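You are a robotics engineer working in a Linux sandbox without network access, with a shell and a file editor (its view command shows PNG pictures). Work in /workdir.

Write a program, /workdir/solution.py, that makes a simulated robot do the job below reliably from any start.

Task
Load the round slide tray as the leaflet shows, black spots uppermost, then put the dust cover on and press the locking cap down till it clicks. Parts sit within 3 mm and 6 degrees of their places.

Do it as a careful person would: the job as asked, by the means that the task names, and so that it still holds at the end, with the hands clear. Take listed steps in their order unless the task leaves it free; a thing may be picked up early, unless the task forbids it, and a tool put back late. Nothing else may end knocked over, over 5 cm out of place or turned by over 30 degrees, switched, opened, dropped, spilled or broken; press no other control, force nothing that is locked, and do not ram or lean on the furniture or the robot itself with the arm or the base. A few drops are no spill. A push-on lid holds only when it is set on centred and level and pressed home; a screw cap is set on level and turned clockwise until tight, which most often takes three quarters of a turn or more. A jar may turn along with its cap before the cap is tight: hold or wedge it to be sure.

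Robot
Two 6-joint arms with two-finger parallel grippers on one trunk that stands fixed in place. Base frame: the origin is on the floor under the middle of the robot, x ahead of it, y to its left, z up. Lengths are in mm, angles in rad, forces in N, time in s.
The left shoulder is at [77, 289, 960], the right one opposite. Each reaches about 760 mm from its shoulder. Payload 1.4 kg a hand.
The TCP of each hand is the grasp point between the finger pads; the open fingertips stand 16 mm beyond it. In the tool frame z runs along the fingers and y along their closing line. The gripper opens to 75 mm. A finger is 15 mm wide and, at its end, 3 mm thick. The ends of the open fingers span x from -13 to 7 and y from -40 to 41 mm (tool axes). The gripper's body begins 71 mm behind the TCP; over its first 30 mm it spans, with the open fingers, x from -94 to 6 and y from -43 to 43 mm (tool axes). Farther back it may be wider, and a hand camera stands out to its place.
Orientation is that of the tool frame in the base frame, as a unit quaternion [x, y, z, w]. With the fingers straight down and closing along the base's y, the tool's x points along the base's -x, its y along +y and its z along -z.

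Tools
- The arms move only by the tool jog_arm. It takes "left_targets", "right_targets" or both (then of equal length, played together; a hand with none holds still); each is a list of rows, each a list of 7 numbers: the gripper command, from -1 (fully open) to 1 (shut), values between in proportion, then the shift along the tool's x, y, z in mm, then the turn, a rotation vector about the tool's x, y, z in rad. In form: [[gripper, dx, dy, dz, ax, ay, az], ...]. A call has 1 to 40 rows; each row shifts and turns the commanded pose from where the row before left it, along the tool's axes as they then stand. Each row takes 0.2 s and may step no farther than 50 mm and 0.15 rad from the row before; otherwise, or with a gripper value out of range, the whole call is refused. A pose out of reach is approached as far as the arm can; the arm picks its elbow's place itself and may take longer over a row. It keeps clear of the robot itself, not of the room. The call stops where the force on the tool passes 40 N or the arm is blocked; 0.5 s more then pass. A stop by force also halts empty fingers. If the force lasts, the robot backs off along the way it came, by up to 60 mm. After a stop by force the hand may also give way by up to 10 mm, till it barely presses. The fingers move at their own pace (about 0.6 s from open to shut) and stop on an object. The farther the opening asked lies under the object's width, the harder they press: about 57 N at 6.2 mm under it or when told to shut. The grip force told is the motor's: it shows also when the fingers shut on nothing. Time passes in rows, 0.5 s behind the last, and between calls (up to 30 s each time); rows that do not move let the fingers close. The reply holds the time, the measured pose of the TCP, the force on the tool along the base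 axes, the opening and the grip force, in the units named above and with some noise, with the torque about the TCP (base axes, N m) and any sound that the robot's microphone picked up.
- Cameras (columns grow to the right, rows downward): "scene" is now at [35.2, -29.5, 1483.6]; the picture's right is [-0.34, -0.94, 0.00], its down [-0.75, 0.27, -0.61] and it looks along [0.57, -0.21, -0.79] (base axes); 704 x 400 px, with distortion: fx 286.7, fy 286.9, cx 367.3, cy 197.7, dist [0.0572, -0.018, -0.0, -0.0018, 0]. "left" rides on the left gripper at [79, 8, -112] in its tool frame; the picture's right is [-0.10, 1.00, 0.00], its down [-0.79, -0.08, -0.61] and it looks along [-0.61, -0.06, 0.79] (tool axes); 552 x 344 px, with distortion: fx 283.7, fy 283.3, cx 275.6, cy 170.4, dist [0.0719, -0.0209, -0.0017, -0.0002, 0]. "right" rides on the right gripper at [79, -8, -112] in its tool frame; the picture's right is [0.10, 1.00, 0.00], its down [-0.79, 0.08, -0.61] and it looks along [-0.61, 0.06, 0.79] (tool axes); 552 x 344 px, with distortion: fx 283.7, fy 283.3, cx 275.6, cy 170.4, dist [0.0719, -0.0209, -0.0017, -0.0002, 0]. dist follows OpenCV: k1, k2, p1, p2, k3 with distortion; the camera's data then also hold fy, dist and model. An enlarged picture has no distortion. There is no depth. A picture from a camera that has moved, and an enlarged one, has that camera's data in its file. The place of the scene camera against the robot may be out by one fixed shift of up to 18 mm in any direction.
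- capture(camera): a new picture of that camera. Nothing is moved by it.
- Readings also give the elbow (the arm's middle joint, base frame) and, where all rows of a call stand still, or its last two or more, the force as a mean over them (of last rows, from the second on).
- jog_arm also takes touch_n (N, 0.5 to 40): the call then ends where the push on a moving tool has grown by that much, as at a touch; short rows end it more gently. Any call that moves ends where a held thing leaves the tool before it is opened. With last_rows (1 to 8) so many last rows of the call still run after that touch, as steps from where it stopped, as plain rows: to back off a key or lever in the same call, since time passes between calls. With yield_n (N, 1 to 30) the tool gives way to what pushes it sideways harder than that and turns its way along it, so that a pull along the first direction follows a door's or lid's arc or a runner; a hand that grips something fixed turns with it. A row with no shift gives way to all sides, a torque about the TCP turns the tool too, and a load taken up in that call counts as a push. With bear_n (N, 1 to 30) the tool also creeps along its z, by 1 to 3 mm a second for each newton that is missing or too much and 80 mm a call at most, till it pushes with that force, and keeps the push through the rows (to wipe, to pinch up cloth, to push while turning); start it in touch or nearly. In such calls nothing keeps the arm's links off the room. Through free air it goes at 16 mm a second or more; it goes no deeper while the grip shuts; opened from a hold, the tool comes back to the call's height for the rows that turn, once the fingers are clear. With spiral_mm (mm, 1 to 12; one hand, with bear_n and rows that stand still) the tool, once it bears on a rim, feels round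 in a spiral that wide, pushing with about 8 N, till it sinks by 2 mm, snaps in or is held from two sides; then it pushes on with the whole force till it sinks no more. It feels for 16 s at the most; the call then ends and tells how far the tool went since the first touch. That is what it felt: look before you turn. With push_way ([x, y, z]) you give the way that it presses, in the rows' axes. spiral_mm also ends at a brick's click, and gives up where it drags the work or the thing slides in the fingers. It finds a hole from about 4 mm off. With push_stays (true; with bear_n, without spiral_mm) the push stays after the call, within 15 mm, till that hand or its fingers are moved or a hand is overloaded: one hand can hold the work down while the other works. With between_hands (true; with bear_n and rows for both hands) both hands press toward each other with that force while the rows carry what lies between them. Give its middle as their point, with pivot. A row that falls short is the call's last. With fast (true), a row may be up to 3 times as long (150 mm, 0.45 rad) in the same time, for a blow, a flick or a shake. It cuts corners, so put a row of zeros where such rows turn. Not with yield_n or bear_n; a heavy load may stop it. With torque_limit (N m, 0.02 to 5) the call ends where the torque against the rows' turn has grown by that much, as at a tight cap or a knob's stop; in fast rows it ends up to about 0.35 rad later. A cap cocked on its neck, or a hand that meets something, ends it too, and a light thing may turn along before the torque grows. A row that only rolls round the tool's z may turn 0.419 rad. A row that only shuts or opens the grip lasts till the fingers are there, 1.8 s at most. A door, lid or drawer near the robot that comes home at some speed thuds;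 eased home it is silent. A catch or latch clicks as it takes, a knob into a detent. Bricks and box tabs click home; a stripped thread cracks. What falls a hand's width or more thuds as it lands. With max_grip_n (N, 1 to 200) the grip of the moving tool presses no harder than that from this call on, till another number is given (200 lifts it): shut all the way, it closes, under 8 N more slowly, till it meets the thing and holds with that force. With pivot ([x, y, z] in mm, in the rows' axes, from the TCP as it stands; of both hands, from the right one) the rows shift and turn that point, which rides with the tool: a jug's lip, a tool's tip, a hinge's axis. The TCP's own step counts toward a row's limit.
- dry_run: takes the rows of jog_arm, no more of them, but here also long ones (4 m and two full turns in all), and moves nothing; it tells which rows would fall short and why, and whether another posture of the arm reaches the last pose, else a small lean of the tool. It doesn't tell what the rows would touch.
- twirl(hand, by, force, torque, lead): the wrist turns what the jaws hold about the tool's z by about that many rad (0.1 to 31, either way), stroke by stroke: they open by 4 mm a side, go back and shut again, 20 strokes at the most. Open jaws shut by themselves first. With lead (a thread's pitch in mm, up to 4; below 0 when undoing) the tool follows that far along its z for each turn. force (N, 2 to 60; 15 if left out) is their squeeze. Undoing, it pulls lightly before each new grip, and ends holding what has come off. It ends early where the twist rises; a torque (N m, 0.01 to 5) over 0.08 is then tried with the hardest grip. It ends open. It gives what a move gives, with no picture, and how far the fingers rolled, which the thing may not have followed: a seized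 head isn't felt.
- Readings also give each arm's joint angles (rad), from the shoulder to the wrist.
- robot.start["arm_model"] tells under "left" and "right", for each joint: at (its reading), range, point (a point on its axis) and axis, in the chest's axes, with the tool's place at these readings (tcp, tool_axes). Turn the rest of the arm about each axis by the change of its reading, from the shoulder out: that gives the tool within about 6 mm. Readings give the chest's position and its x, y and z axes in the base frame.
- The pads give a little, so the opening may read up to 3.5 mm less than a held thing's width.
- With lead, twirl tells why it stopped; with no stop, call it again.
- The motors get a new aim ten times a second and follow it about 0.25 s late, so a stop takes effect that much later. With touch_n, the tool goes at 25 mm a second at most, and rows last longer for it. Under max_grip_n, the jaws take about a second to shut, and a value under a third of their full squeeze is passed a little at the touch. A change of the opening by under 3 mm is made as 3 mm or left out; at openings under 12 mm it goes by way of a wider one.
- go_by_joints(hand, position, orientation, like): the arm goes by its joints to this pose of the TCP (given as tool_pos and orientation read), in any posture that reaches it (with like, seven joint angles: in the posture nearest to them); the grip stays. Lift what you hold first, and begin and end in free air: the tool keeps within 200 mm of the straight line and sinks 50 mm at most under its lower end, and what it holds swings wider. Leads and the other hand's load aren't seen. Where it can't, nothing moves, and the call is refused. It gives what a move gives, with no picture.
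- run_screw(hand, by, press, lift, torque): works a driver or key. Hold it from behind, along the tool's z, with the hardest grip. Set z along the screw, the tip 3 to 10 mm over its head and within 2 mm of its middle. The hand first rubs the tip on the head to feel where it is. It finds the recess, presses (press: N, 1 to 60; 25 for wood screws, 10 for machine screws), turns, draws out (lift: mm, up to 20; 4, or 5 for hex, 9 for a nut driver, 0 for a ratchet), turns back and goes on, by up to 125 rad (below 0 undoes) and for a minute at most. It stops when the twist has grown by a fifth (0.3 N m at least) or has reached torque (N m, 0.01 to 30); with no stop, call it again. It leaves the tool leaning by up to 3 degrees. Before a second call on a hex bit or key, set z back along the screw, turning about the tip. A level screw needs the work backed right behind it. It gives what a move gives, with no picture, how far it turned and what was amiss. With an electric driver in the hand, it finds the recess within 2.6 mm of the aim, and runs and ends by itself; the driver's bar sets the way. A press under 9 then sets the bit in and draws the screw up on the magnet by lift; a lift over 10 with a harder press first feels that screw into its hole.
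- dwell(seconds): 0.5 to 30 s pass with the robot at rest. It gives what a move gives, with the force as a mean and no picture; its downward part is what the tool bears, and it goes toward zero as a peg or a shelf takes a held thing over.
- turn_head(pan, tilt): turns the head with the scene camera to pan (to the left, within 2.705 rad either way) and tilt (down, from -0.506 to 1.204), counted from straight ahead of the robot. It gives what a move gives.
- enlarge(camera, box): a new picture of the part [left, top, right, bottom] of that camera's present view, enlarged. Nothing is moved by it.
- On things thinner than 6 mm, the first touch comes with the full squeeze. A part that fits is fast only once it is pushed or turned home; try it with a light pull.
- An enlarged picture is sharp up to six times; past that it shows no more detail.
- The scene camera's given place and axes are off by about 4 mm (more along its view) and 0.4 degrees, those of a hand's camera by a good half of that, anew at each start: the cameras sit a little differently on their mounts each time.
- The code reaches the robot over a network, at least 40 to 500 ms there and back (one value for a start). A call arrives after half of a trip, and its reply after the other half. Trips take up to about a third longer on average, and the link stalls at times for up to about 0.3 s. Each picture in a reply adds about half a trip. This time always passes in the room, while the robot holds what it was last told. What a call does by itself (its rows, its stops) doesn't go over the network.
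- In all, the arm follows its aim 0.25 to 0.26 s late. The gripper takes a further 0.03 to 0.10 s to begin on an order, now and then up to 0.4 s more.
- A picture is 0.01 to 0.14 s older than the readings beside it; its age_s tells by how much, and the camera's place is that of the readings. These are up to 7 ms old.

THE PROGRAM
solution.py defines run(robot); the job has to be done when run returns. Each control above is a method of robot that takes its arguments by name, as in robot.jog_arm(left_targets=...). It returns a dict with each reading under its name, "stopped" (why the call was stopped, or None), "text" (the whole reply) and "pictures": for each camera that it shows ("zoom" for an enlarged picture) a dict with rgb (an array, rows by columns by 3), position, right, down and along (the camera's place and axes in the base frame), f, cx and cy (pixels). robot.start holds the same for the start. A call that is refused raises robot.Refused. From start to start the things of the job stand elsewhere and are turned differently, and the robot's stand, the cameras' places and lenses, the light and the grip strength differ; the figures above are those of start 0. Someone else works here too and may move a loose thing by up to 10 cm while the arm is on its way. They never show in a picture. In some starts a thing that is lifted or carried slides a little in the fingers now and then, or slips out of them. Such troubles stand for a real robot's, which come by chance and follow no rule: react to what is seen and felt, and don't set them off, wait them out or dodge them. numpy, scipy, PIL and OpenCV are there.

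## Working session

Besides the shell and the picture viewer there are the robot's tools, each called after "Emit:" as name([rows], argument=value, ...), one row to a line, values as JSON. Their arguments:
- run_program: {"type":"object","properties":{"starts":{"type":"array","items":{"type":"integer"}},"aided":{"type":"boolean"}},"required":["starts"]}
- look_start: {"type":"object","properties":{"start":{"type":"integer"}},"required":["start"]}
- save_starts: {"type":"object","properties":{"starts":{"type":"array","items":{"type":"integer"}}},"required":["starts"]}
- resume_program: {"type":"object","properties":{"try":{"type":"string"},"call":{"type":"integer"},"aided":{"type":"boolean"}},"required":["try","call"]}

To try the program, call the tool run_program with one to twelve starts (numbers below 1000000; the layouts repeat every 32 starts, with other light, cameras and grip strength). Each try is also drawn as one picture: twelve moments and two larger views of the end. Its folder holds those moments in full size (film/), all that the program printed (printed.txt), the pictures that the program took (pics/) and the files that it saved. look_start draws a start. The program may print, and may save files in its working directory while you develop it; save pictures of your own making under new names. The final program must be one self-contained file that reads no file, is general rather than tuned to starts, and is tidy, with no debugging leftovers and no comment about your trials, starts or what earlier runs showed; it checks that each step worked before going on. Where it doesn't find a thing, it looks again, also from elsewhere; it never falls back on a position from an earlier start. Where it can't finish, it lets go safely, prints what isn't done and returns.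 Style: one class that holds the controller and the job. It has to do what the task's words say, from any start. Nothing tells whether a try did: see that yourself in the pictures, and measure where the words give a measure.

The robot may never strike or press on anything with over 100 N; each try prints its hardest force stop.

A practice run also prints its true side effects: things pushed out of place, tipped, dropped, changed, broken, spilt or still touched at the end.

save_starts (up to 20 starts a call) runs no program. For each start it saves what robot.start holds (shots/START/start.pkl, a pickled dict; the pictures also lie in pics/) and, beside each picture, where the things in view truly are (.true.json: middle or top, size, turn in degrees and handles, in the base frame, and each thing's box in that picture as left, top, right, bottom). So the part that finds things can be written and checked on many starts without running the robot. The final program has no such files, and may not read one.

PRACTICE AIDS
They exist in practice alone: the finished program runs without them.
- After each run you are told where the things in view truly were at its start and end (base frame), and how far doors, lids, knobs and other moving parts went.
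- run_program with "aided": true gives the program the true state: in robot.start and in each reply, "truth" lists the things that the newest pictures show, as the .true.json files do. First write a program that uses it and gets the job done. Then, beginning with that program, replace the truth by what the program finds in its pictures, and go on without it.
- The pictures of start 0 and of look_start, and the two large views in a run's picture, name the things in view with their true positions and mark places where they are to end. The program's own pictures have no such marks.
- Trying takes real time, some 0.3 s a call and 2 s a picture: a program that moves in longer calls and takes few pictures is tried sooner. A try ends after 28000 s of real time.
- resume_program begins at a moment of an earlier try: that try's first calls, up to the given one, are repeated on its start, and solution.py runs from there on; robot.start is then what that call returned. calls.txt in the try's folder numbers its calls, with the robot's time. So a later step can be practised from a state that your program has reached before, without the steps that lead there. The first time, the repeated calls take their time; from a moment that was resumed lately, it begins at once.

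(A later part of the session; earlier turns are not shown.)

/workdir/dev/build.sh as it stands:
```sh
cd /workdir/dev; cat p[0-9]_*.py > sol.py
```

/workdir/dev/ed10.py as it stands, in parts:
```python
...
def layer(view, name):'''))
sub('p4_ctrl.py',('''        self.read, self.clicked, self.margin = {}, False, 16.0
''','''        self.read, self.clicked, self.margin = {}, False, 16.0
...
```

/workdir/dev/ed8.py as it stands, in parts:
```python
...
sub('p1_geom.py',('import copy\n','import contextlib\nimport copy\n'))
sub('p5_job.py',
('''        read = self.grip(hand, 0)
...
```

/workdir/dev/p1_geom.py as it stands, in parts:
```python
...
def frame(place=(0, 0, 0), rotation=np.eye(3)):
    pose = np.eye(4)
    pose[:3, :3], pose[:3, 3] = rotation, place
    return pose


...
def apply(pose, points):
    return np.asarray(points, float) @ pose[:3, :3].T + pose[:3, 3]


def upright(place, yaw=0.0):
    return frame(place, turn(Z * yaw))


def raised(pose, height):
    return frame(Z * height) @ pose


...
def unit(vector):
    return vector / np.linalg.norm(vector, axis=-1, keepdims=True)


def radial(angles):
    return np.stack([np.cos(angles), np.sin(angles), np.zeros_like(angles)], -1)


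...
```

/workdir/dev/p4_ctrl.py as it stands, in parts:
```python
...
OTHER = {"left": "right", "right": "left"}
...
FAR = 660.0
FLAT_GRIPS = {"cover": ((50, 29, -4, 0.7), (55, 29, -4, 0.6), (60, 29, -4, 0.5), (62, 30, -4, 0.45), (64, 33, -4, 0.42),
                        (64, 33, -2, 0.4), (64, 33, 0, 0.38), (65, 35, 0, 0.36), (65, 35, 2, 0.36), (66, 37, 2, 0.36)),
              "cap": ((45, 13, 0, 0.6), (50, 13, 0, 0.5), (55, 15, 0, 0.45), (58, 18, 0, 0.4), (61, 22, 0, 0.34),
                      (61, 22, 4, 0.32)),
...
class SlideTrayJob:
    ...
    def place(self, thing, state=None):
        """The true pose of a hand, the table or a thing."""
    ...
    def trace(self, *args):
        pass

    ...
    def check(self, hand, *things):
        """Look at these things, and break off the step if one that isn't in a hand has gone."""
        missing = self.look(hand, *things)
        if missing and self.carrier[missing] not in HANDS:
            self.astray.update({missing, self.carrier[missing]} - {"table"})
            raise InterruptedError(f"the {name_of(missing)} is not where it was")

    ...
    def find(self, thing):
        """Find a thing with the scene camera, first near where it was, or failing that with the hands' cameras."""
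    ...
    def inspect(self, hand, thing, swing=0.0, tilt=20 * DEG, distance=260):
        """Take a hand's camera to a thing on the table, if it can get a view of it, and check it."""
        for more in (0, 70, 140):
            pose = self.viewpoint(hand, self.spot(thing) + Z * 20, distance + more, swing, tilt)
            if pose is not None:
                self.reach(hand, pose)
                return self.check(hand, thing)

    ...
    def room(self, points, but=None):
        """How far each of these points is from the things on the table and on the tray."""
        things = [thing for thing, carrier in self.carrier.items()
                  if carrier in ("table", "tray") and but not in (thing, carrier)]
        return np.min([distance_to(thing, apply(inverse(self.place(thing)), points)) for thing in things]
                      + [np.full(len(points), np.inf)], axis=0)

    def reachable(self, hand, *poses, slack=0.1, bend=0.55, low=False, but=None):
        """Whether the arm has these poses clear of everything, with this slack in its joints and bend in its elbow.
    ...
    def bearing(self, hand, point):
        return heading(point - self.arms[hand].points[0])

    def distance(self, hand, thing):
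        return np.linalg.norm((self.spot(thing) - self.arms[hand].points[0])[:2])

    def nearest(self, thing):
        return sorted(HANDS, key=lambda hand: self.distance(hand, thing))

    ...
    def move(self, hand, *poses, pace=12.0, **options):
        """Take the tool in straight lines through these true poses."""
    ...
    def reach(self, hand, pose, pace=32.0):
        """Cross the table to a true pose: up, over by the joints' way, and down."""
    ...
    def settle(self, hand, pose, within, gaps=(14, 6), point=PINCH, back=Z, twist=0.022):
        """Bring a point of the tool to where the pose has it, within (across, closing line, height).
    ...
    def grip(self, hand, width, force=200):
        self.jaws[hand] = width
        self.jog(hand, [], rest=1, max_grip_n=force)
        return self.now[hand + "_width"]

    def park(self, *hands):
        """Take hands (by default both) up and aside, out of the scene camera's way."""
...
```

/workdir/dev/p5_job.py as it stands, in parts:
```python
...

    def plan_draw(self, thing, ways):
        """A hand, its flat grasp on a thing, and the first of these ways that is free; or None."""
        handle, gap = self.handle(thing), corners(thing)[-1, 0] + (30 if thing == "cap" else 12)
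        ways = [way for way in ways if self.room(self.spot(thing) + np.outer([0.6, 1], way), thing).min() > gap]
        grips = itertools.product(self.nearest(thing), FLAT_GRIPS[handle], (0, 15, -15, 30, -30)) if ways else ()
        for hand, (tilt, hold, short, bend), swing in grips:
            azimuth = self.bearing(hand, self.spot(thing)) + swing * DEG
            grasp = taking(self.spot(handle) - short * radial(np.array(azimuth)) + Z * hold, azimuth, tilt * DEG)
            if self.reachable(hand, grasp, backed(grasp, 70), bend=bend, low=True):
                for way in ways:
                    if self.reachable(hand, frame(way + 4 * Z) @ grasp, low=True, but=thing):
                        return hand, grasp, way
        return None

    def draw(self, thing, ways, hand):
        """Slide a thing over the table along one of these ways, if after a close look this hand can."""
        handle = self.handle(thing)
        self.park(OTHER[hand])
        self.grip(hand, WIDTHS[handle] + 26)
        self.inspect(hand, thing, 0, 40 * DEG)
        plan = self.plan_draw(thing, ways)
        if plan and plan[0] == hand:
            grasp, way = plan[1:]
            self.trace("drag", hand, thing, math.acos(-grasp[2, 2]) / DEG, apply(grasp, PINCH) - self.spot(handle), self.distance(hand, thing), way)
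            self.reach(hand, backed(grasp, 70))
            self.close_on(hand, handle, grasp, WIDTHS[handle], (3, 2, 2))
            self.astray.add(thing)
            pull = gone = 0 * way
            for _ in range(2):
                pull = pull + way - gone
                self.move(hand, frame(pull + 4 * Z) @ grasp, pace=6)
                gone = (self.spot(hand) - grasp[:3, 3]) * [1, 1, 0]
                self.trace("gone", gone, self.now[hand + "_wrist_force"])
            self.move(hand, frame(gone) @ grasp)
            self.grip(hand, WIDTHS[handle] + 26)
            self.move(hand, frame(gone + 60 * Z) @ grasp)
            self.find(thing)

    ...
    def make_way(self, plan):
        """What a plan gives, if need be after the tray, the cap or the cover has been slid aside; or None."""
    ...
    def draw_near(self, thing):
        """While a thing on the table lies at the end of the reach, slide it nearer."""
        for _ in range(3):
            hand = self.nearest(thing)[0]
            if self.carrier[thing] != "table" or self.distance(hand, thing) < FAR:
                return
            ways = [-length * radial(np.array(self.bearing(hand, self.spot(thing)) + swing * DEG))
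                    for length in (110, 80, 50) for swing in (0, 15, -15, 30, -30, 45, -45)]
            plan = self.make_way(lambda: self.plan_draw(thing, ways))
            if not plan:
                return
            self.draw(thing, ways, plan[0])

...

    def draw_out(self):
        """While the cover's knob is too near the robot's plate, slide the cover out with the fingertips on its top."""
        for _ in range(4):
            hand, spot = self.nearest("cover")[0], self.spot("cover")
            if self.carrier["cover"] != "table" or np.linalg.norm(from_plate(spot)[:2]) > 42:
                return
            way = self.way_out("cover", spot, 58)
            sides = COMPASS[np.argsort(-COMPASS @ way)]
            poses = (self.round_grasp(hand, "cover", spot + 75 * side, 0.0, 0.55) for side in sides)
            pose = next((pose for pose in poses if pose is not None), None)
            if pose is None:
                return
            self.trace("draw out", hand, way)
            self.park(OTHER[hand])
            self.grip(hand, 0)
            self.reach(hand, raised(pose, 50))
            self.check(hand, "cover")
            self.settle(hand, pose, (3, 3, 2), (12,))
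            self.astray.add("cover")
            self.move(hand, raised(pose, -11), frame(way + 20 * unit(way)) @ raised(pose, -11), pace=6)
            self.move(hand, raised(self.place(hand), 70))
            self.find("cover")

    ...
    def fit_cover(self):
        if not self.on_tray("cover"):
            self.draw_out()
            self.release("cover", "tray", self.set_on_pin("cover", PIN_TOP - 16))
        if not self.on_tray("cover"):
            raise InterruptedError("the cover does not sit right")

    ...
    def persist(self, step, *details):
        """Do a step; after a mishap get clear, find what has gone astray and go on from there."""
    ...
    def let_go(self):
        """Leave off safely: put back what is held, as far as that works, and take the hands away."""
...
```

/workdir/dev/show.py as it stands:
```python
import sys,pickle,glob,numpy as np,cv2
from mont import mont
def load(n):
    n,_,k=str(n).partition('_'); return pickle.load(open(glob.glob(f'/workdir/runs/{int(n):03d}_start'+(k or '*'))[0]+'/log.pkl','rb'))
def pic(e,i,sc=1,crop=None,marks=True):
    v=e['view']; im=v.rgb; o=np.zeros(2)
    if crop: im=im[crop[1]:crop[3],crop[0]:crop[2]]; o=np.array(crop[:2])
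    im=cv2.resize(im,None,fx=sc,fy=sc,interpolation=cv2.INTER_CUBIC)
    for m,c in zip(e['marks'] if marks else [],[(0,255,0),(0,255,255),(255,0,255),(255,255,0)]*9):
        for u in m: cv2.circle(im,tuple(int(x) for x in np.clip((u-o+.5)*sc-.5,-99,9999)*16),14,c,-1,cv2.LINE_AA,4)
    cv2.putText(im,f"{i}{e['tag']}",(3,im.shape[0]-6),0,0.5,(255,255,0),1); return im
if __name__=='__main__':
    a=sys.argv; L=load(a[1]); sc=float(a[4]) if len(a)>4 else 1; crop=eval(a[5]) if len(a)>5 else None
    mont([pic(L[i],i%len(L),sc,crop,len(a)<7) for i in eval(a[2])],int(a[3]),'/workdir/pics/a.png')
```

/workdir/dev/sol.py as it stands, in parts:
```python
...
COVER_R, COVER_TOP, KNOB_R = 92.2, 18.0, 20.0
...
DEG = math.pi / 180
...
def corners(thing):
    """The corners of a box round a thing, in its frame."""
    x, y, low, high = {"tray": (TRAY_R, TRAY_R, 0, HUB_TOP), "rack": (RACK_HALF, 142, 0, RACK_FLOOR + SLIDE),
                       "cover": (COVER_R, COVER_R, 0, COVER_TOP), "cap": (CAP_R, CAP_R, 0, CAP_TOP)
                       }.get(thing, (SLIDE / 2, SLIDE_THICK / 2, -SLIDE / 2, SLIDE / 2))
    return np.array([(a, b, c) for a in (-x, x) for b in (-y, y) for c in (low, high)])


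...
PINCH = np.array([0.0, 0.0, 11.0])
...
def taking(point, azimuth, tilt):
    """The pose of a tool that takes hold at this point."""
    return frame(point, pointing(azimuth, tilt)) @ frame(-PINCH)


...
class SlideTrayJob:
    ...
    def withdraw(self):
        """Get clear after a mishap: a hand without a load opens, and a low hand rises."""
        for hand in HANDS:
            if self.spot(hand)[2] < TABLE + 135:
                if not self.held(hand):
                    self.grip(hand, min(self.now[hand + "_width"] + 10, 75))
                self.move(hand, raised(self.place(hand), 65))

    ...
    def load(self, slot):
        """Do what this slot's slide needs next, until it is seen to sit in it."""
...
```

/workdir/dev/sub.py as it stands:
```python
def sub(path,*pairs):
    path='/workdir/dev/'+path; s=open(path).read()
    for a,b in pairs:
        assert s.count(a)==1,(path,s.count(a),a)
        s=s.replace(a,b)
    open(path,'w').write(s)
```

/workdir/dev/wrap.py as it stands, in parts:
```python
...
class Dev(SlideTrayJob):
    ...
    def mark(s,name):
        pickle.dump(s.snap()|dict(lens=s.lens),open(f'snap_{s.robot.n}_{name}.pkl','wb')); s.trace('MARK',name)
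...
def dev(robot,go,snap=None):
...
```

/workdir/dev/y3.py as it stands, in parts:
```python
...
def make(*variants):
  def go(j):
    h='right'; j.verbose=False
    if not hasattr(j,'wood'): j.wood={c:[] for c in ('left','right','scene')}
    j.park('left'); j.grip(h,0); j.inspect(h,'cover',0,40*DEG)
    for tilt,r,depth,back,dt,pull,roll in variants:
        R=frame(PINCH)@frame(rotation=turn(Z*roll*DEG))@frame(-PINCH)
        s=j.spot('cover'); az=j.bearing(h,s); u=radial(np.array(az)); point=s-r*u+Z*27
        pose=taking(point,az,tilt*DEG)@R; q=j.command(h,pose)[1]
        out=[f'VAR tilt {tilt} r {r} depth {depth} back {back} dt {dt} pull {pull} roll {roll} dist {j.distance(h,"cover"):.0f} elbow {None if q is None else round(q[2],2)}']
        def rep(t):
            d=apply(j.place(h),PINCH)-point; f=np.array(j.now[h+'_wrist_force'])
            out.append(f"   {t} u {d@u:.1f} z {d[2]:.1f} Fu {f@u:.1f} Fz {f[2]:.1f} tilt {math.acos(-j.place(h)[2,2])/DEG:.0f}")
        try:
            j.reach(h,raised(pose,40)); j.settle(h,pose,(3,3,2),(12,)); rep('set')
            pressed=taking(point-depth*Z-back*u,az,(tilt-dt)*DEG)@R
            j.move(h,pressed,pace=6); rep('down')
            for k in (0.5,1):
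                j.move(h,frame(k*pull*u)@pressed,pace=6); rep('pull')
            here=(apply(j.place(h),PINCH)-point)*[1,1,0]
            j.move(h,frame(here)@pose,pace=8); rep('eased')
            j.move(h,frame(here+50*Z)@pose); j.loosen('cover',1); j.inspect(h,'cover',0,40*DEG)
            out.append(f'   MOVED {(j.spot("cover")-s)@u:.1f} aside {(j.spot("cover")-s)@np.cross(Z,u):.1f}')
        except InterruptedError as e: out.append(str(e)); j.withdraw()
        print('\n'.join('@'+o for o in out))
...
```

```bash
cd /workdir; grep "^@\|TEXT\|Error\|cover n=" runs/067_start987654/trace.txt | cut -c1-200
```

```text
#0 right cover n=65 share=0.76 [-4.1 -1.7 -0.9] [-0.3  0.3 -4.3]
   TEXT 295 stops so far: 1
   TEXT 295 stopped in row 17 (right hand): the arm was blocked (hand on something outside); the commanded pose is now the measured one
   TEXT 296 stops so far: 1
   TEXT 297 stops so far: 1
@VAR tilt 50 r 66 depth 75 back 45 dt 12 pull -35 roll 0 dist 738 elbow 0.87
@   set u 0.8 z 0.1 Fu -1.3 Fz -0.2 tilt 50
@the right arm was stopped: stopped in row 17 (right hand): the arm was blocked (hand on something outside); the commanded pose is now the measured one
   TEXT 298 stops so far: 1
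   TEXT 299 stops so far: 1
   TEXT 300 stops so far: 1
   TEXT 301 stops so far: 1
   TEXT 302 stops so far: 1
   TEXT 303 stops so far: 1
   TEXT 304 stops so far: 1
   TEXT 305 stops so far: 1
   TEXT 306 stops so far: 1
   TEXT 307 stops so far: 1
#1 right cover n=52 share=0.73 [-31.4  -3.   -0.2] [-0.2  0.1 -2.3]
@VAR tilt 50 r 66 depth 55 back 33 dt 9 pull -35 roll -90 dist 738 elbow 1.13
@   set u 0.3 z 1.5 Fu -1.6 Fz 0.2 tilt 50
@   down u -1.2 z -2.8 Fu -2.8 Fz 6.6 tilt 50
@   pull u -13.7 z -2.2 Fu 7.1 Fz 1.2 tilt 52
@   pull u -30.0 z -2.7 Fu 2.8 Fz 3.3 tilt 52
@   eased u -28.1 z 0.7 Fu 0.4 Fz 0.0 tilt 51
@   MOVED -31.3 aside -2.7
   TEXT 309 stops so far: 1
   TEXT 310 stops so far: 1
   TEXT 311 stops so far: 1
   TEXT 312 stops so far: 1
   TEXT 313 stops so far: 1
   TEXT 314 stops so far: 2
   TEXT 314 stopped in row 22 (right hand): the arm was blocked (hand on something outside); the commanded pose is now the measured one
   TEXT 315 stops so far: 2
   TEXT 316 stops so far: 2
@VAR tilt 50 r 66 depth 100 back 62 dt 17 pull -35 roll 0 dist 706 elbow 1.19
@   set u 0.8 z -0.3 Fu -2.2 Fz 0.0 tilt 50
@the right arm was stopped: stopped in row 22 (right hand): the arm was blocked (hand on something outside); the commanded pose is now the measured one
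   TEXT 317 stops so far: 2
   TEXT 318 stops so far: 2
   TEXT 319 stops so far: 2
   TEXT 320 stops so far: 2
   TEXT 321 stops so far: 2
   TEXT 322 stops so far: 2
   TEXT 323 stops so far: 2
   TEXT 324 stops so far: 3
   TEXT 324 stopped in row 20 (right hand): the arm was blocked (hand on something outside); the commanded pose is now the measured one
   TEXT 325 stops so far: 3
   TEXT 326 stops so far: 3
@VAR tilt 50 r 66 depth 90 back 55 dt 15 pull -35 roll -90 dist 706 elbow 1.38
@   set u 2.4 z 3.2 Fu -0.4 Fz 0.7 tilt 51
@the right arm was stopped: stopped in row 20 (right hand): the arm was blocked (hand on something outside); the commanded pose is now the measured one
   TEXT 327 stops so far: 3
   TEXT 328 stops so far: 3
   TEXT 329 stops so far: 3
   TEXT 330 stops so far: 3
   TEXT 331 stops so far: 4
   TEXT 331 stopped in row 30 (right hand): the arm was blocked (hand on something outside); the commanded pose is now the measured one
   TEXT 332 stops so far: 4
   TEXT 333 stops so far: 4
@VAR tilt 50 r 66 depth 140 back 88 dt 24 pull -35 roll 0 dist 706 elbow 1.19
@   set u -0.5 z -0.7 Fu -1.6 Fz 0.4 tilt 50
@the right arm was stopped: stopped in row 30 (right hand): the arm was blocked (hand on something outside); the commanded pose is now the measured one
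```

```bash
cd /workdir/dev; cat > /workdir/solution.py <<'EOF'
import sys,glob; sys.path.insert(0,'/workdir/dev')
from wrap import *
import y3
def run(robot): dev(robot,y3.make((50,66,20,12,3,-22,-90),(50,66,30,18,5,-22,-90),(60,66,40,24,7,-22,-90),(43,66,40,24,7,-22,-90),(50,66,40,24,7,-22,90),(70,66,40,24,7,-22,-90)),'/workdir/runs/055_start987654/snap_287_cover.pkl')
EOF
```

```text
(no output)
```

Emit:
resume_program(try="055_start987654", call=287)

```text
start 987654: the program ran to its end; ended at 624 s after 68 calls; force stops 0; side effects: none; picture: runs/068_start987654/film.png
truly, at the start (base frame, mm): round slide tray middle [620.0, -76.0, 784.0], turned -60.0 degrees; blue slide middle [453.0, 91.0, 771.0], turned -50.0 degrees; yellow slide middle [383.0, 174.0, 771.0], turned -50.0 degrees; red slide middle [499.0, 36.0, 771.0], turned -50.0 degrees; white slide middle [336.0, 229.0, 771.0], turned -50.0 degrees; green slide middle [406.0, 146.0, 771.0], turned -50.0 degrees; orange slide middle [476.0, 64.0, 771.0], turned -50.0 degrees; purple slide middle [360.0, 201.0, 771.0], turned -50.0 degrees; pink slide middle [429.0, 119.0, 771.0], turned -50.0 degrees; dust cover middle [795.0, -302.0, 757.0], turned 2.0 degrees; locking cap middle [538.0, -207.0, 750.0], turned -89.0 degrees; slide sorter middle [418.0, 133.0, 751.0], turned -50.0 degrees; slide leaflet middle [555.0, 335.0, 873.0], turned -42.0 degrees; front cover middle [74.0, 470.0, 756.0], turned -45.0 degrees
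truly, at the end (base frame, mm): round slide tray middle [620.0, -81.0, 784.0], turned 99.0 degrees; blue slide middle [675.0, -72.0, 771.0], turned 99.0 degrees; yellow slide middle [672.0, -101.0, 771.0], turned 68.0 degrees; red slide middle [655.0, -125.0, 771.0], turned 39.0 degrees; white slide middle [628.0, -137.0, 771.0], turned 9.0 degrees; green slide middle [600.0, -134.0, 771.0], turned -21.0 degrees; orange slide middle [576.0, -117.0, 771.0], turned -51.0 degrees; purple slide middle [564.0, -90.0, 771.0], turned -81.0 degrees; pink slide middle [566.0, -61.0, 771.0], turned -111.0 degrees; dust cover middle [746.0, -301.0, 757.0], turned 2.0 degrees; locking cap middle [538.0, -207.0, 750.0], turned -89.0 degrees; blue ticket pad middle [136.0, 532.0, 758.0], turned -45.0 degrees; box leaflet middle [149.0, 750.0, 873.0], turned 135.0 degrees; ribbed board middle [14.0, 530.0, 747.0], turned -45.0 degrees; type leaflet middle [927.0, -27.0, 873.0], turned 135.0 degrees
```

```bash
cd /workdir; grep "^@\|TEXT\|Error\|cover n=" runs/068_start987654/trace.txt | grep -v "stops so far" | cut -c1-200
```

```text
#0 right cover n=73 share=0.85 [-4.8 -2.4 -0.7] [-0.3  0.2 -2.7]
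#1 right cover n=57 share=0.71 [-7.1 -2.8 -0.4] [-0.2  0.2 -0.9]
@VAR tilt 50 r 66 depth 20 back 12 dt 3 pull -22 roll -90 dist 737 elbow 1.13
@   set u -0.9 z -1.5 Fu -4.8 Fz 1.2 tilt 50
@   down u -1.9 z -5.8 Fu -2.1 Fz 1.6 tilt 50
@   pull u -10.3 z -5.4 Fu 5.2 Fz -1.2 tilt 51
@   pull u -20.8 z -5.8 Fu 2.8 Fz 1.0 tilt 51
@   eased u -20.8 z -4.7 Fu -0.8 Fz -0.3 tilt 50
@   MOVED -7.2 aside -2.8
#2 right cover n=50 share=0.68 [-2.9  0.2 -0.1] [-0.2  0.  -2.8]
@VAR tilt 50 r 66 depth 30 back 18 dt 5 pull -22 roll -90 dist 730 elbow 1.2
@   set u -1.9 z -1.3 Fu -1.3 Fz 0.9 tilt 50
@   down u -2.1 z -6.0 Fu -2.4 Fz 3.6 tilt 49
@   pull u -9.7 z -6.0 Fu 3.2 Fz 1.5 tilt 50
@   pull u -20.1 z -6.0 Fu 2.1 Fz 1.1 tilt 50
@   eased u -19.9 z -4.6 Fu -0.1 Fz -0.1 tilt 50
@   MOVED -2.7 aside 0.3
#3 right cover n=61 share=0.87 [-11.9  -0.9  -0.6] [-0.3  0.1 -7.4]
@VAR tilt 60 r 66 depth 40 back 24 dt 7 pull -22 roll -90 dist 727 elbow 1.38
@   set u -0.3 z 0.9 Fu -0.9 Fz 1.7 tilt 60
@   down u -5.4 z -7.2 Fu -0.3 Fz 3.5 tilt 59
@   pull u -14.9 z -7.4 Fu 2.6 Fz 0.8 tilt 59
@   pull u -24.4 z -7.2 Fu 1.7 Fz 1.6 tilt 59
@   eased u -25.4 z -5.1 Fu 1.1 Fz -0.8 tilt 60
@   MOVED -11.9 aside -0.2
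#4 right cover n=53 share=0.79 [-14.1  -2.1  -0.2] [-0.2 -0.   2.9]
@VAR tilt 43 r 66 depth 40 back 24 dt 7 pull -22 roll -90 dist 715 elbow 1.15
@   set u -0.2 z 1.8 Fu -1.4 Fz 1.1 tilt 43
@   down u -3.8 z -5.3 Fu -2.7 Fz 4.8 tilt 41
@   pull u -7.3 z -5.4 Fu 2.7 Fz 2.4 tilt 43
@   pull u -16.9 z -5.8 Fu 3.2 Fz 2.9 tilt 43
@   eased u -17.1 z -3.8 Fu 1.5 Fz 0.0 tilt 43
@   MOVED -14.4 aside 0.4
#5 right cover n=48 share=0.65 [-1.9  2.1 -0.1] [-0.2 -0.   2.4]
@VAR tilt 50 r 66 depth 40 back 24 dt 7 pull -22 roll 90 dist 701 elbow 1.42
@   set u -0.8 z -0.4 Fu 0.4 Fz 0.9 tilt 50
@   down u -2.0 z -6.6 Fu -2.1 Fz 3.3 tilt 49
@   pull u -8.9 z -6.7 Fu 1.8 Fz 2.8 tilt 50
@   pull u -19.6 z -6.6 Fu 2.3 Fz 2.8 tilt 50
@   eased u -19.8 z -4.9 Fu 1.0 Fz -1.6 tilt 50
@   MOVED -1.8 aside 2.2
#6 right cover n=47 share=0.67 [-13.9  -3.   -0.3] [-0.2 -0.   6.2]
@VAR tilt 70 r 66 depth 40 back 24 dt 7 pull -22 roll -90 dist 699 elbow 1.62
@   set u -0.3 z -1.0 Fu -0.6 Fz 1.8 tilt 70
@   down u -7.2 z -8.4 Fu 1.0 Fz 3.0 tilt 69
@   pull u -17.5 z -8.3 Fu 2.0 Fz 0.9 tilt 69
@   pull u -27.8 z -8.3 Fu 1.6 Fz 1.6 tilt 70
@   eased u -28.6 z -4.1 Fu 1.0 Fz -1.1 tilt 70
@   MOVED -14.3 aside -1.7
```

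```bash
cd /workdir/dev; python3 - <<'EOF'
s=open('y3.py').read()
a=s.index("            j.move(h,pressed,pace=6)"); b=s.index("            j.move(h,frame(here+50*Z)")
s=s[:a]+"""            j.move(h,pressed,frame(pull*u)@pressed,frame(pull*u)@pose,pace=9); rep('eased')
            here=(apply(j.place(h),PINCH)-point)*[1,1,0]
"""+s[b:]
s=s.replace("j.withdraw()","j.withdraw(); j.grip(h,0)")
open('y4.py','w').write(s)
EOF
cat > /workdir/solution.py <<'EOF'
import sys,glob; sys.path.insert(0,'/workdir/dev')
from wrap import *
import y4
def run(robot): dev(robot,y4.make((52,66,90,55,15,-25,0),(52,66,90,55,15,-25,-90),(52,66,90,55,15,-25,90),(52,66,65,40,11,-25,-90),(52,66,65,40,11,-25,90),(52,66,110,67,18,-25,0)),'/workdir/runs/055_start987654/snap_287_cover.pkl')
EOF
```

```text
(no output)
```

Emit:
resume_program(try="055_start987654", call=287)

```text
start 987654: the program ran to its end; ended at 605 s after 49 calls; force stops 0; side effects: none; picture: runs/069_start987654/film.png
truly, at the start (base frame, mm): round slide tray middle [620.0, -76.0, 784.0], turned -60.0 degrees; blue slide middle [453.0, 91.0, 771.0], turned -50.0 degrees; yellow slide middle [383.0, 174.0, 771.0], turned -50.0 degrees; red slide middle [499.0, 36.0, 771.0], turned -50.0 degrees; white slide middle [336.0, 229.0, 771.0], turned -50.0 degrees; green slide middle [406.0, 146.0, 771.0], turned -50.0 degrees; orange slide middle [476.0, 64.0, 771.0], turned -50.0 degrees; purple slide middle [360.0, 201.0, 771.0], turned -50.0 degrees; pink slide middle [429.0, 119.0, 771.0], turned -50.0 degrees; dust cover middle [795.0, -302.0, 757.0], turned 2.0 degrees; locking cap middle [538.0, -207.0, 750.0], turned -89.0 degrees; slide sorter middle [418.0, 133.0, 751.0],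 turned -50.0 degrees; slide leaflet middle [555.0, 335.0, 873.0], turned -42.0 degrees; front cover middle [74.0, 470.0, 756.0], turned -45.0 degrees
truly, at the end (base frame, mm): round slide tray middle [620.0, -81.0, 784.0], turned 99.0 degrees; blue slide middle [675.0, -72.0, 771.0], turned 99.0 degrees; yellow slide middle [672.0, -101.0, 771.0], turned 68.0 degrees; red slide middle [655.0, -125.0, 771.0], turned 39.0 degrees; white slide middle [628.0, -137.0, 771.0], turned 9.0 degrees; green slide middle [600.0, -134.0, 771.0], turned -21.0 degrees; orange slide middle [576.0, -117.0, 771.0], turned -51.0 degrees; purple slide middle [564.0, -90.0, 771.0], turned -81.0 degrees; pink slide middle [566.0, -61.0, 771.0], turned -111.0 degrees; dust cover middle [726.0, -302.0, 757.0], turned 0.0 degrees; locking cap middle [538.0, -207.0, 750.0], turned -89.0 degrees; blue ticket pad middle [136.0, 532.0, 758.0], turned -45.0 degrees; box leaflet middle [149.0, 750.0, 873.0], turned 135.0 degrees; ribbed board middle [14.0, 530.0, 747.0], turned -45.0 degrees; type leaflet middle [927.0, -27.0, 873.0], turned 135.0 degrees
```

```bash
cd /workdir; grep "^@\|TEXT\|Error\|cover n=" runs/069_start987654/trace.txt | grep -v "stops so far" | cut -c1-200
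```

```text
#0 right cover n=62 share=0.76 [-4.5 -1.7 -0.8] [-0.2  0.2  3.7]
#1 right cover n=69 share=0.72 [-2.9 -2.8 -0.4] [-0.2  0.2 -0.6]
@VAR tilt 52 r 66 depth 90 back 55 dt 15 pull -25 roll 0 dist 737 elbow 0.95
@   set u 0.0 z 0.8 Fu -0.9 Fz 0.7 tilt 52
@   eased u -21.9 z -0.2 Fu 0.9 Fz 0.2 tilt 53
@   MOVED -3.1 aside -2.8
#2 right cover n=49 share=0.64 [-19.1   0.5  -0.3] [-0.2  0.   6.6]
@VAR tilt 52 r 66 depth 90 back 55 dt 15 pull -25 roll -90 dist 734 elbow 1.2
@   set u -0.1 z 0.3 Fu -2.5 Fz 1.4 tilt 52
@   eased u -25.2 z -4.7 Fu 0.8 Fz -1.6 tilt 52
@   MOVED -19.0 aside 0.2
#3 right cover n=48 share=0.72 [-15.9   4.   -0.2] [-0.2  0.  -2.8]
@VAR tilt 52 r 66 depth 90 back 55 dt 15 pull -25 roll 90 dist 715 elbow 1.35
@   set u 0.1 z 0.0 Fu -3.1 Fz 0.4 tilt 52
@   eased u -25.2 z -5.1 Fu 0.9 Fz -0.3 tilt 52
@   MOVED -16.2 aside 1.9
#4 right cover n=46 share=0.69 [-17.3  -0.7  -0.4] [-0.1  0.   7.4]
@VAR tilt 52 r 66 depth 65 back 40 dt 11 pull -25 roll -90 dist 699 elbow 1.46
@   set u -0.2 z 0.8 Fu -1.7 Fz 0.7 tilt 52
@   eased u -26.2 z -3.9 Fu -0.1 Fz -1.3 tilt 52
@   MOVED -17.3 aside -2.1
#5 right cover n=46 share=0.70 [-16.5   5.3  -0.2] [-0.1  0.1 -3.1]
@VAR tilt 52 r 66 depth 65 back 40 dt 11 pull -25 roll 90 dist 682 elbow 1.58
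@   set u 0.2 z 1.0 Fu -1.4 Fz 0.0 tilt 52
@   eased u -26.1 z -4.8 Fu 1.4 Fz -0.9 tilt 51
@   MOVED -17.2 aside 1.8
#6 right cover n=55 share=0.75 [ 0.  -2.6 -0.1] [-0.2  0.  -2.5]
@VAR tilt 52 r 66 depth 110 back 67 dt 18 pull -25 roll 0 dist 665 elbow 1.54
@   set u 0.3 z 0.3 Fu -2.0 Fz 0.7 tilt 52
@   eased u -21.5 z -0.4 Fu 1.2 Fz 0.0 tilt 53
@   MOVED 0.6 aside -2.5
```

```bash
cd /workdir; grep -H " drag \| draw out" runs/0[3-5]*/trace.txt | sed 's/runs\///; s/\/trace.txt//' | awk '{print $1,$3,$4,$5,$6,$7,$8,$9,$10,$11}' | cut -c1-110 | grep -v "^05[5-9]" | tail -60; sed -n 1,30p runs/064_start192/solution.py; cat dev/full.py; python3 - <<'EOF'
import pickle
A,B=(pickle.load(open(f'/tmp/reg_{n}.pkl','rb')) for n in ('raw','wb'))
for a,b in zip(A,B):
    if 'share' in a and 'share' in b and (a['ok']!=b['ok'] or abs(a['share']-b['share'])>.2): print(a['run'],a['i'],a['thing'],a['cam'],a['car'],a['n'],round(a['share'],2),a['ok'],'->',b['n'],round(b['share'],2),b['ok'],b['gain'].round(2) if hasattr(b['gain'],'round') else 1)
EOF
```

```text
032_start6:[289] drag right cover 66.0 40.0 [-110. 0.2 -0. ]
032_start6:[306] drag right cover 66.0 40.0 [-110. 0.5 -0. ]
035_start38:[294] drag right cover 66.0 40.0 [-110. 1.3 -0. ]
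035_start47:[330] draw out right [43.3 25. 0. ]  
037_start64:[321] drag right cover 66.0 40.0 [-105.5 -31.2 -0. ]
037_start65:[347] drag right cover 55.0 40.0 [-109.9 -3.5 -0. ]
037_start70:[311] drag right cover 66.0 40.0 [-110. 0.8 -0. ]
037_start79:[297] draw out right [43.3 25. 0. ]  
038_start33:[141] drag right tray 50.0 12.0 [ 0. 65. 0.]
038_start33:[381] drag right cover 55.0 40.0 [-110. -3.4 -0. ]
038_start33:[426] drag right tray 50.0 40.0 [ 0. 35. 0.]
038_start33:[442] drag right cap 45.0 25.2 [ 0. 35. 0.]
038_start34:[138] drag right tray 50.0 12.0 [ 0. 65. 0.]
038_start34:[366] drag left tray 50.0 40.0 [ -0. -35. 0.]
038_start34:[382] drag right cap 45.0 25.2 [ 0. 35. 0.]
038_start76:[178] drag right tray 50.0 12.0 [ 0. 65. 0.]
038_start76:[418] drag right tray 50.0 40.0 [ 0. 35. 0.]
038_start76:[434] drag right cap 45.0 25.2 [ 0. 35. 0.]
039_start33:[381] drag right tray 50.0 12.0 [ 0. 35. 0.]
039_start33:[398] drag right cover 55.0 40.0 [-110. -3.4 -0. ]
039_start33:[443] drag right tray 50.0 40.0 [ 0. 35. 0.]
040_start111:[292] draw out right [34.6 20. 0. ]  
040_start96:[293] drag right cover 66.0 40.0 [-105.6 -30.9 -0. ]
052_start160:[356] drag right cover 66.0 40.0 [-105.5 -31.2 -0. ]
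import sys; sys.path.insert(0,'/workdir/dev')
from wrap import *
def go(j):
    j.persist(j.survey); j.mark('cover'); j.persist(j.draw_near,'cover'); j.let_go()
def run(robot): dev(robot,go)
import sys; sys.path.insert(0,'/workdir/dev')
from wrap import *
def run(robot): dev(robot,lambda j: j.work())
035_start39 88 cover right right 25 0.46 False -> 38 0.7 True [1.14 0.97 0.86]
037_start64 96 cover right right 31 0.48 False -> 33 0.52 True [1.01 0.99 1.  ]
037_start70 86 cover right table 55 0.65 True -> 74 0.87 True [1.02 0.99 0.98]
037_start70 93 cover right right 26 0.43 False -> 32 0.52 True [1.02 0.99 0.98]
037_start70 95 cover right tray 32 0.49 False -> 35 0.54 True [1.02 0.99 0.98]
040_start106 103 cover right right 25 0.49 False -> 27 0.52 True [1.04 1.   0.95]
040_start111 74 purple left tray 16 0.53 True -> 13 0.43 False [1.04 1.   0.95]
040_start96 89 cover right right 42 0.64 True -> 22 0.34 False [0.99 0.99 1.03]
052_start163 101 cover right right 26 0.48 False -> 34 0.63 True [1.07 0.99 0.91]
064_start192 16 cover right table 8 0.1 False -> 75 0.9 True [1.21 0.96 0.8 ]
064_start192 22 cover right table 8 0.12 False -> 66 0.8 True [1.21 0.96 0.8 ]
064_start192 28 cover right table 7 0.07 False -> 74 0.91 True [1.21 0.96 0.8 ]
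064_start192 34 cover right table 0 0.0 False -> 68 0.87 True [1.21 0.96 0.8 ]
064_start192 40 cover right table 5 0.05 False -> 64 0.78 True [1.21 0.96 0.8 ]
```

```bash
cd /workdir/dev; cat > ed11.py <<'EOF'
from sub import sub
s=open('p4_ctrl.py').read()
a=s.index('FLAT_GRIPS = {'); b=s.index('              "cap": ((45')
s=s[:a]+'FLAT_GRIPS = {"cover": ((50, 29, -4, 0.7), (55, 29, -4, 0.6), (60, 29, -4, 0.5), (63, 32, -2, 0.42), (66, 36, 0, 0.36)),\n'+s[b:]
open('p4_ctrl.py','w').write(s)
sub('p5_job.py',('''    def plan_draw(self, thing, ways):
        """A hand, its flat grasp on a thing, and the first of these ways that is free; or None."""
        handle, gap = self.handle(thing), corners(thing)[-1, 0] + (30 if thing == "cap" else 12)
        ways = [way for way in ways if self.room(self.spot(thing) + np.outer([0.6, 1], way), thing).min() > gap]
''','''    def free(self, thing, ways):
        """Those of these ways along which a thing can be slid without meeting another."""
        gap = corners(thing)[-1, 0] + (30 if thing == "cap" else 12)
        return [way for way in ways if self.room(self.spot(thing) + np.outer([0.6, 1], way), thing).min() > gap]

    def ways_in(self, hand, thing):
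        """Ways that take a thing nearer to an arm, the best first."""
        return [-length * radial(np.array(self.bearing(hand, self.spot(thing)) + swing * DEG))
                for length in (110, 80, 50) for swing in (0, 15, -15, 30, -30, 45, -45)]

    def plan_draw(self, thing, ways):
        """A hand, its flat grasp on a thing, and the first of these ways that is free; or None."""
        handle, ways = self.handle(thing), self.free(thing, ways)
'''),('''            ways = [-length * radial(np.array(self.bearing(hand, self.spot(thing)) + swing * DEG))
                    for length in (110, 80, 50) for swing in (0, 15, -15, 30, -30, 45, -45)]
            plan''','''            ways = self.ways_in(hand, thing)
            plan'''),('''    def draw_out(self):
''','''    def rub(self, hand, pose, *stroke, pace):
        """Set the shut fingertips on the cover's top with this pose, and drag it by a stroke that aims deeper."""
        self.park(OTHER[hand])
        self.grip(hand, 0)
        self.reach(hand, raised(pose, 50))
        self.check(hand, "cover")
        self.settle(hand, pose, (3, 3, 2), (12,))
        self.astray.add("cover")
        self.move(hand, *stroke, pace=pace)
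        self.move(hand, raised(self.place(hand), 70))
        self.find("cover")

    def plan_rub(self, hand):
        """The pose and the stroke by which a hand, rolled on its side for a better hold, drags the cover in; or None.

        The stroke aims lower, nearer and steeper by as much as the soft arm gives under a push of about 8 N.
        """
        ways = self.free("cover", self.ways_in(hand, "cover"))
        for way, tilt, roll in itertools.product(ways, (52, 60, 68), (-90, 90)):
            point = self.spot("cover") + 64 * unit(way) + Z * (COVER_TOP + 8)
            azimuth = self.bearing(hand, point)
            deeper = point - 43 * radial(np.array(azimuth)) - 70 * Z
            pose, pressed = (taking(spot, azimuth, lean * DEG) @ upright(0 * Z, roll * DEG)
                             for spot, lean in ((point, tilt), (deeper, tilt - 12)))
            if self.reachable(hand, pose, raised(pose, 50), frame(way) @ pose, bend=0.7, but="cover"):
                return pose, pressed, frame(way) @ pressed, frame(way) @ pose
        return None

    def draw_in(self):
        """While the cover's knob is beyond a sure grip, drag the cover nearer with a fingertip on its top."""
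        for _ in range(3):
            hand = self.nearest("cover")[0]
            if self.carrier["cover"] != "table" or self.distance(hand, "cover") < FAR + 40:
                return
            self.park(OTHER[hand])
            self.inspect(hand, "cover", 0, 40 * DEG)
            plan = self.make_way(lambda: self.plan_rub(hand))
            if not plan:
                return
            self.trace("draw in", hand, self.distance(hand, "cover"), math.acos(-plan[0][2, 2]) / DEG, plan[3][:3, 3] - plan[0][:3, 3])
            self.rub(hand, *plan, pace=9)

    def draw_out(self):
'''),('''            self.park(OTHER[hand])
            self.grip(hand, 0)
            self.reach(hand, raised(pose, 50))
            self.check(hand, "cover")
            self.settle(hand, pose, (3, 3, 2), (12,))
            self.astray.add("cover")
            self.move(hand, raised(pose, -11), frame(way + 20 * unit(way)) @ raised(pose, -11), pace=6)
            self.move(hand, raised(self.place(hand), 70))
            self.find("cover")
''','''            self.rub(hand, pose, raised(pose, -11), frame(way + 20 * unit(way)) @ raised(pose, -11), pace=6)
'''),('''            self.draw_out()
''','''            self.draw_in()
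            self.draw_out()
'''))
EOF
python3 ed11.py; sh build.sh; cat > /workdir/solution.py <<'EOF'
import sys; sys.path.insert(0,'/workdir/dev')
from wrap import *
def go(j):
    j.persist(j.survey); j.mark('cover'); j.persist(j.draw_in); j.trace('drag done',j.distance('right','cover')); j.persist(j.draw_near,'cover'); j.let_go()
def run(robot): dev(robot,go)
EOF
python3 show.py 40_111 "[73,74,75]" 3; cp /workdir/pics/a.png /workdir/pics/b.png;  python3 show.py 40_96 "[88,89,90]" 3; python3 -c "
import cv2,numpy as np
a,b=cv2.imread('/workdir/pics/b.png'),cv2.imread('/workdir/pics/a.png'); w=max(a.shape[1],b.shape[1])
cv2.imwrite('/workdir/pics/c.png',np.vstack([np.pad(x,((0,0),(0,w-x.shape[1]),(0,0))) for x in (a,b)]))"
```

```text
(no output)
```

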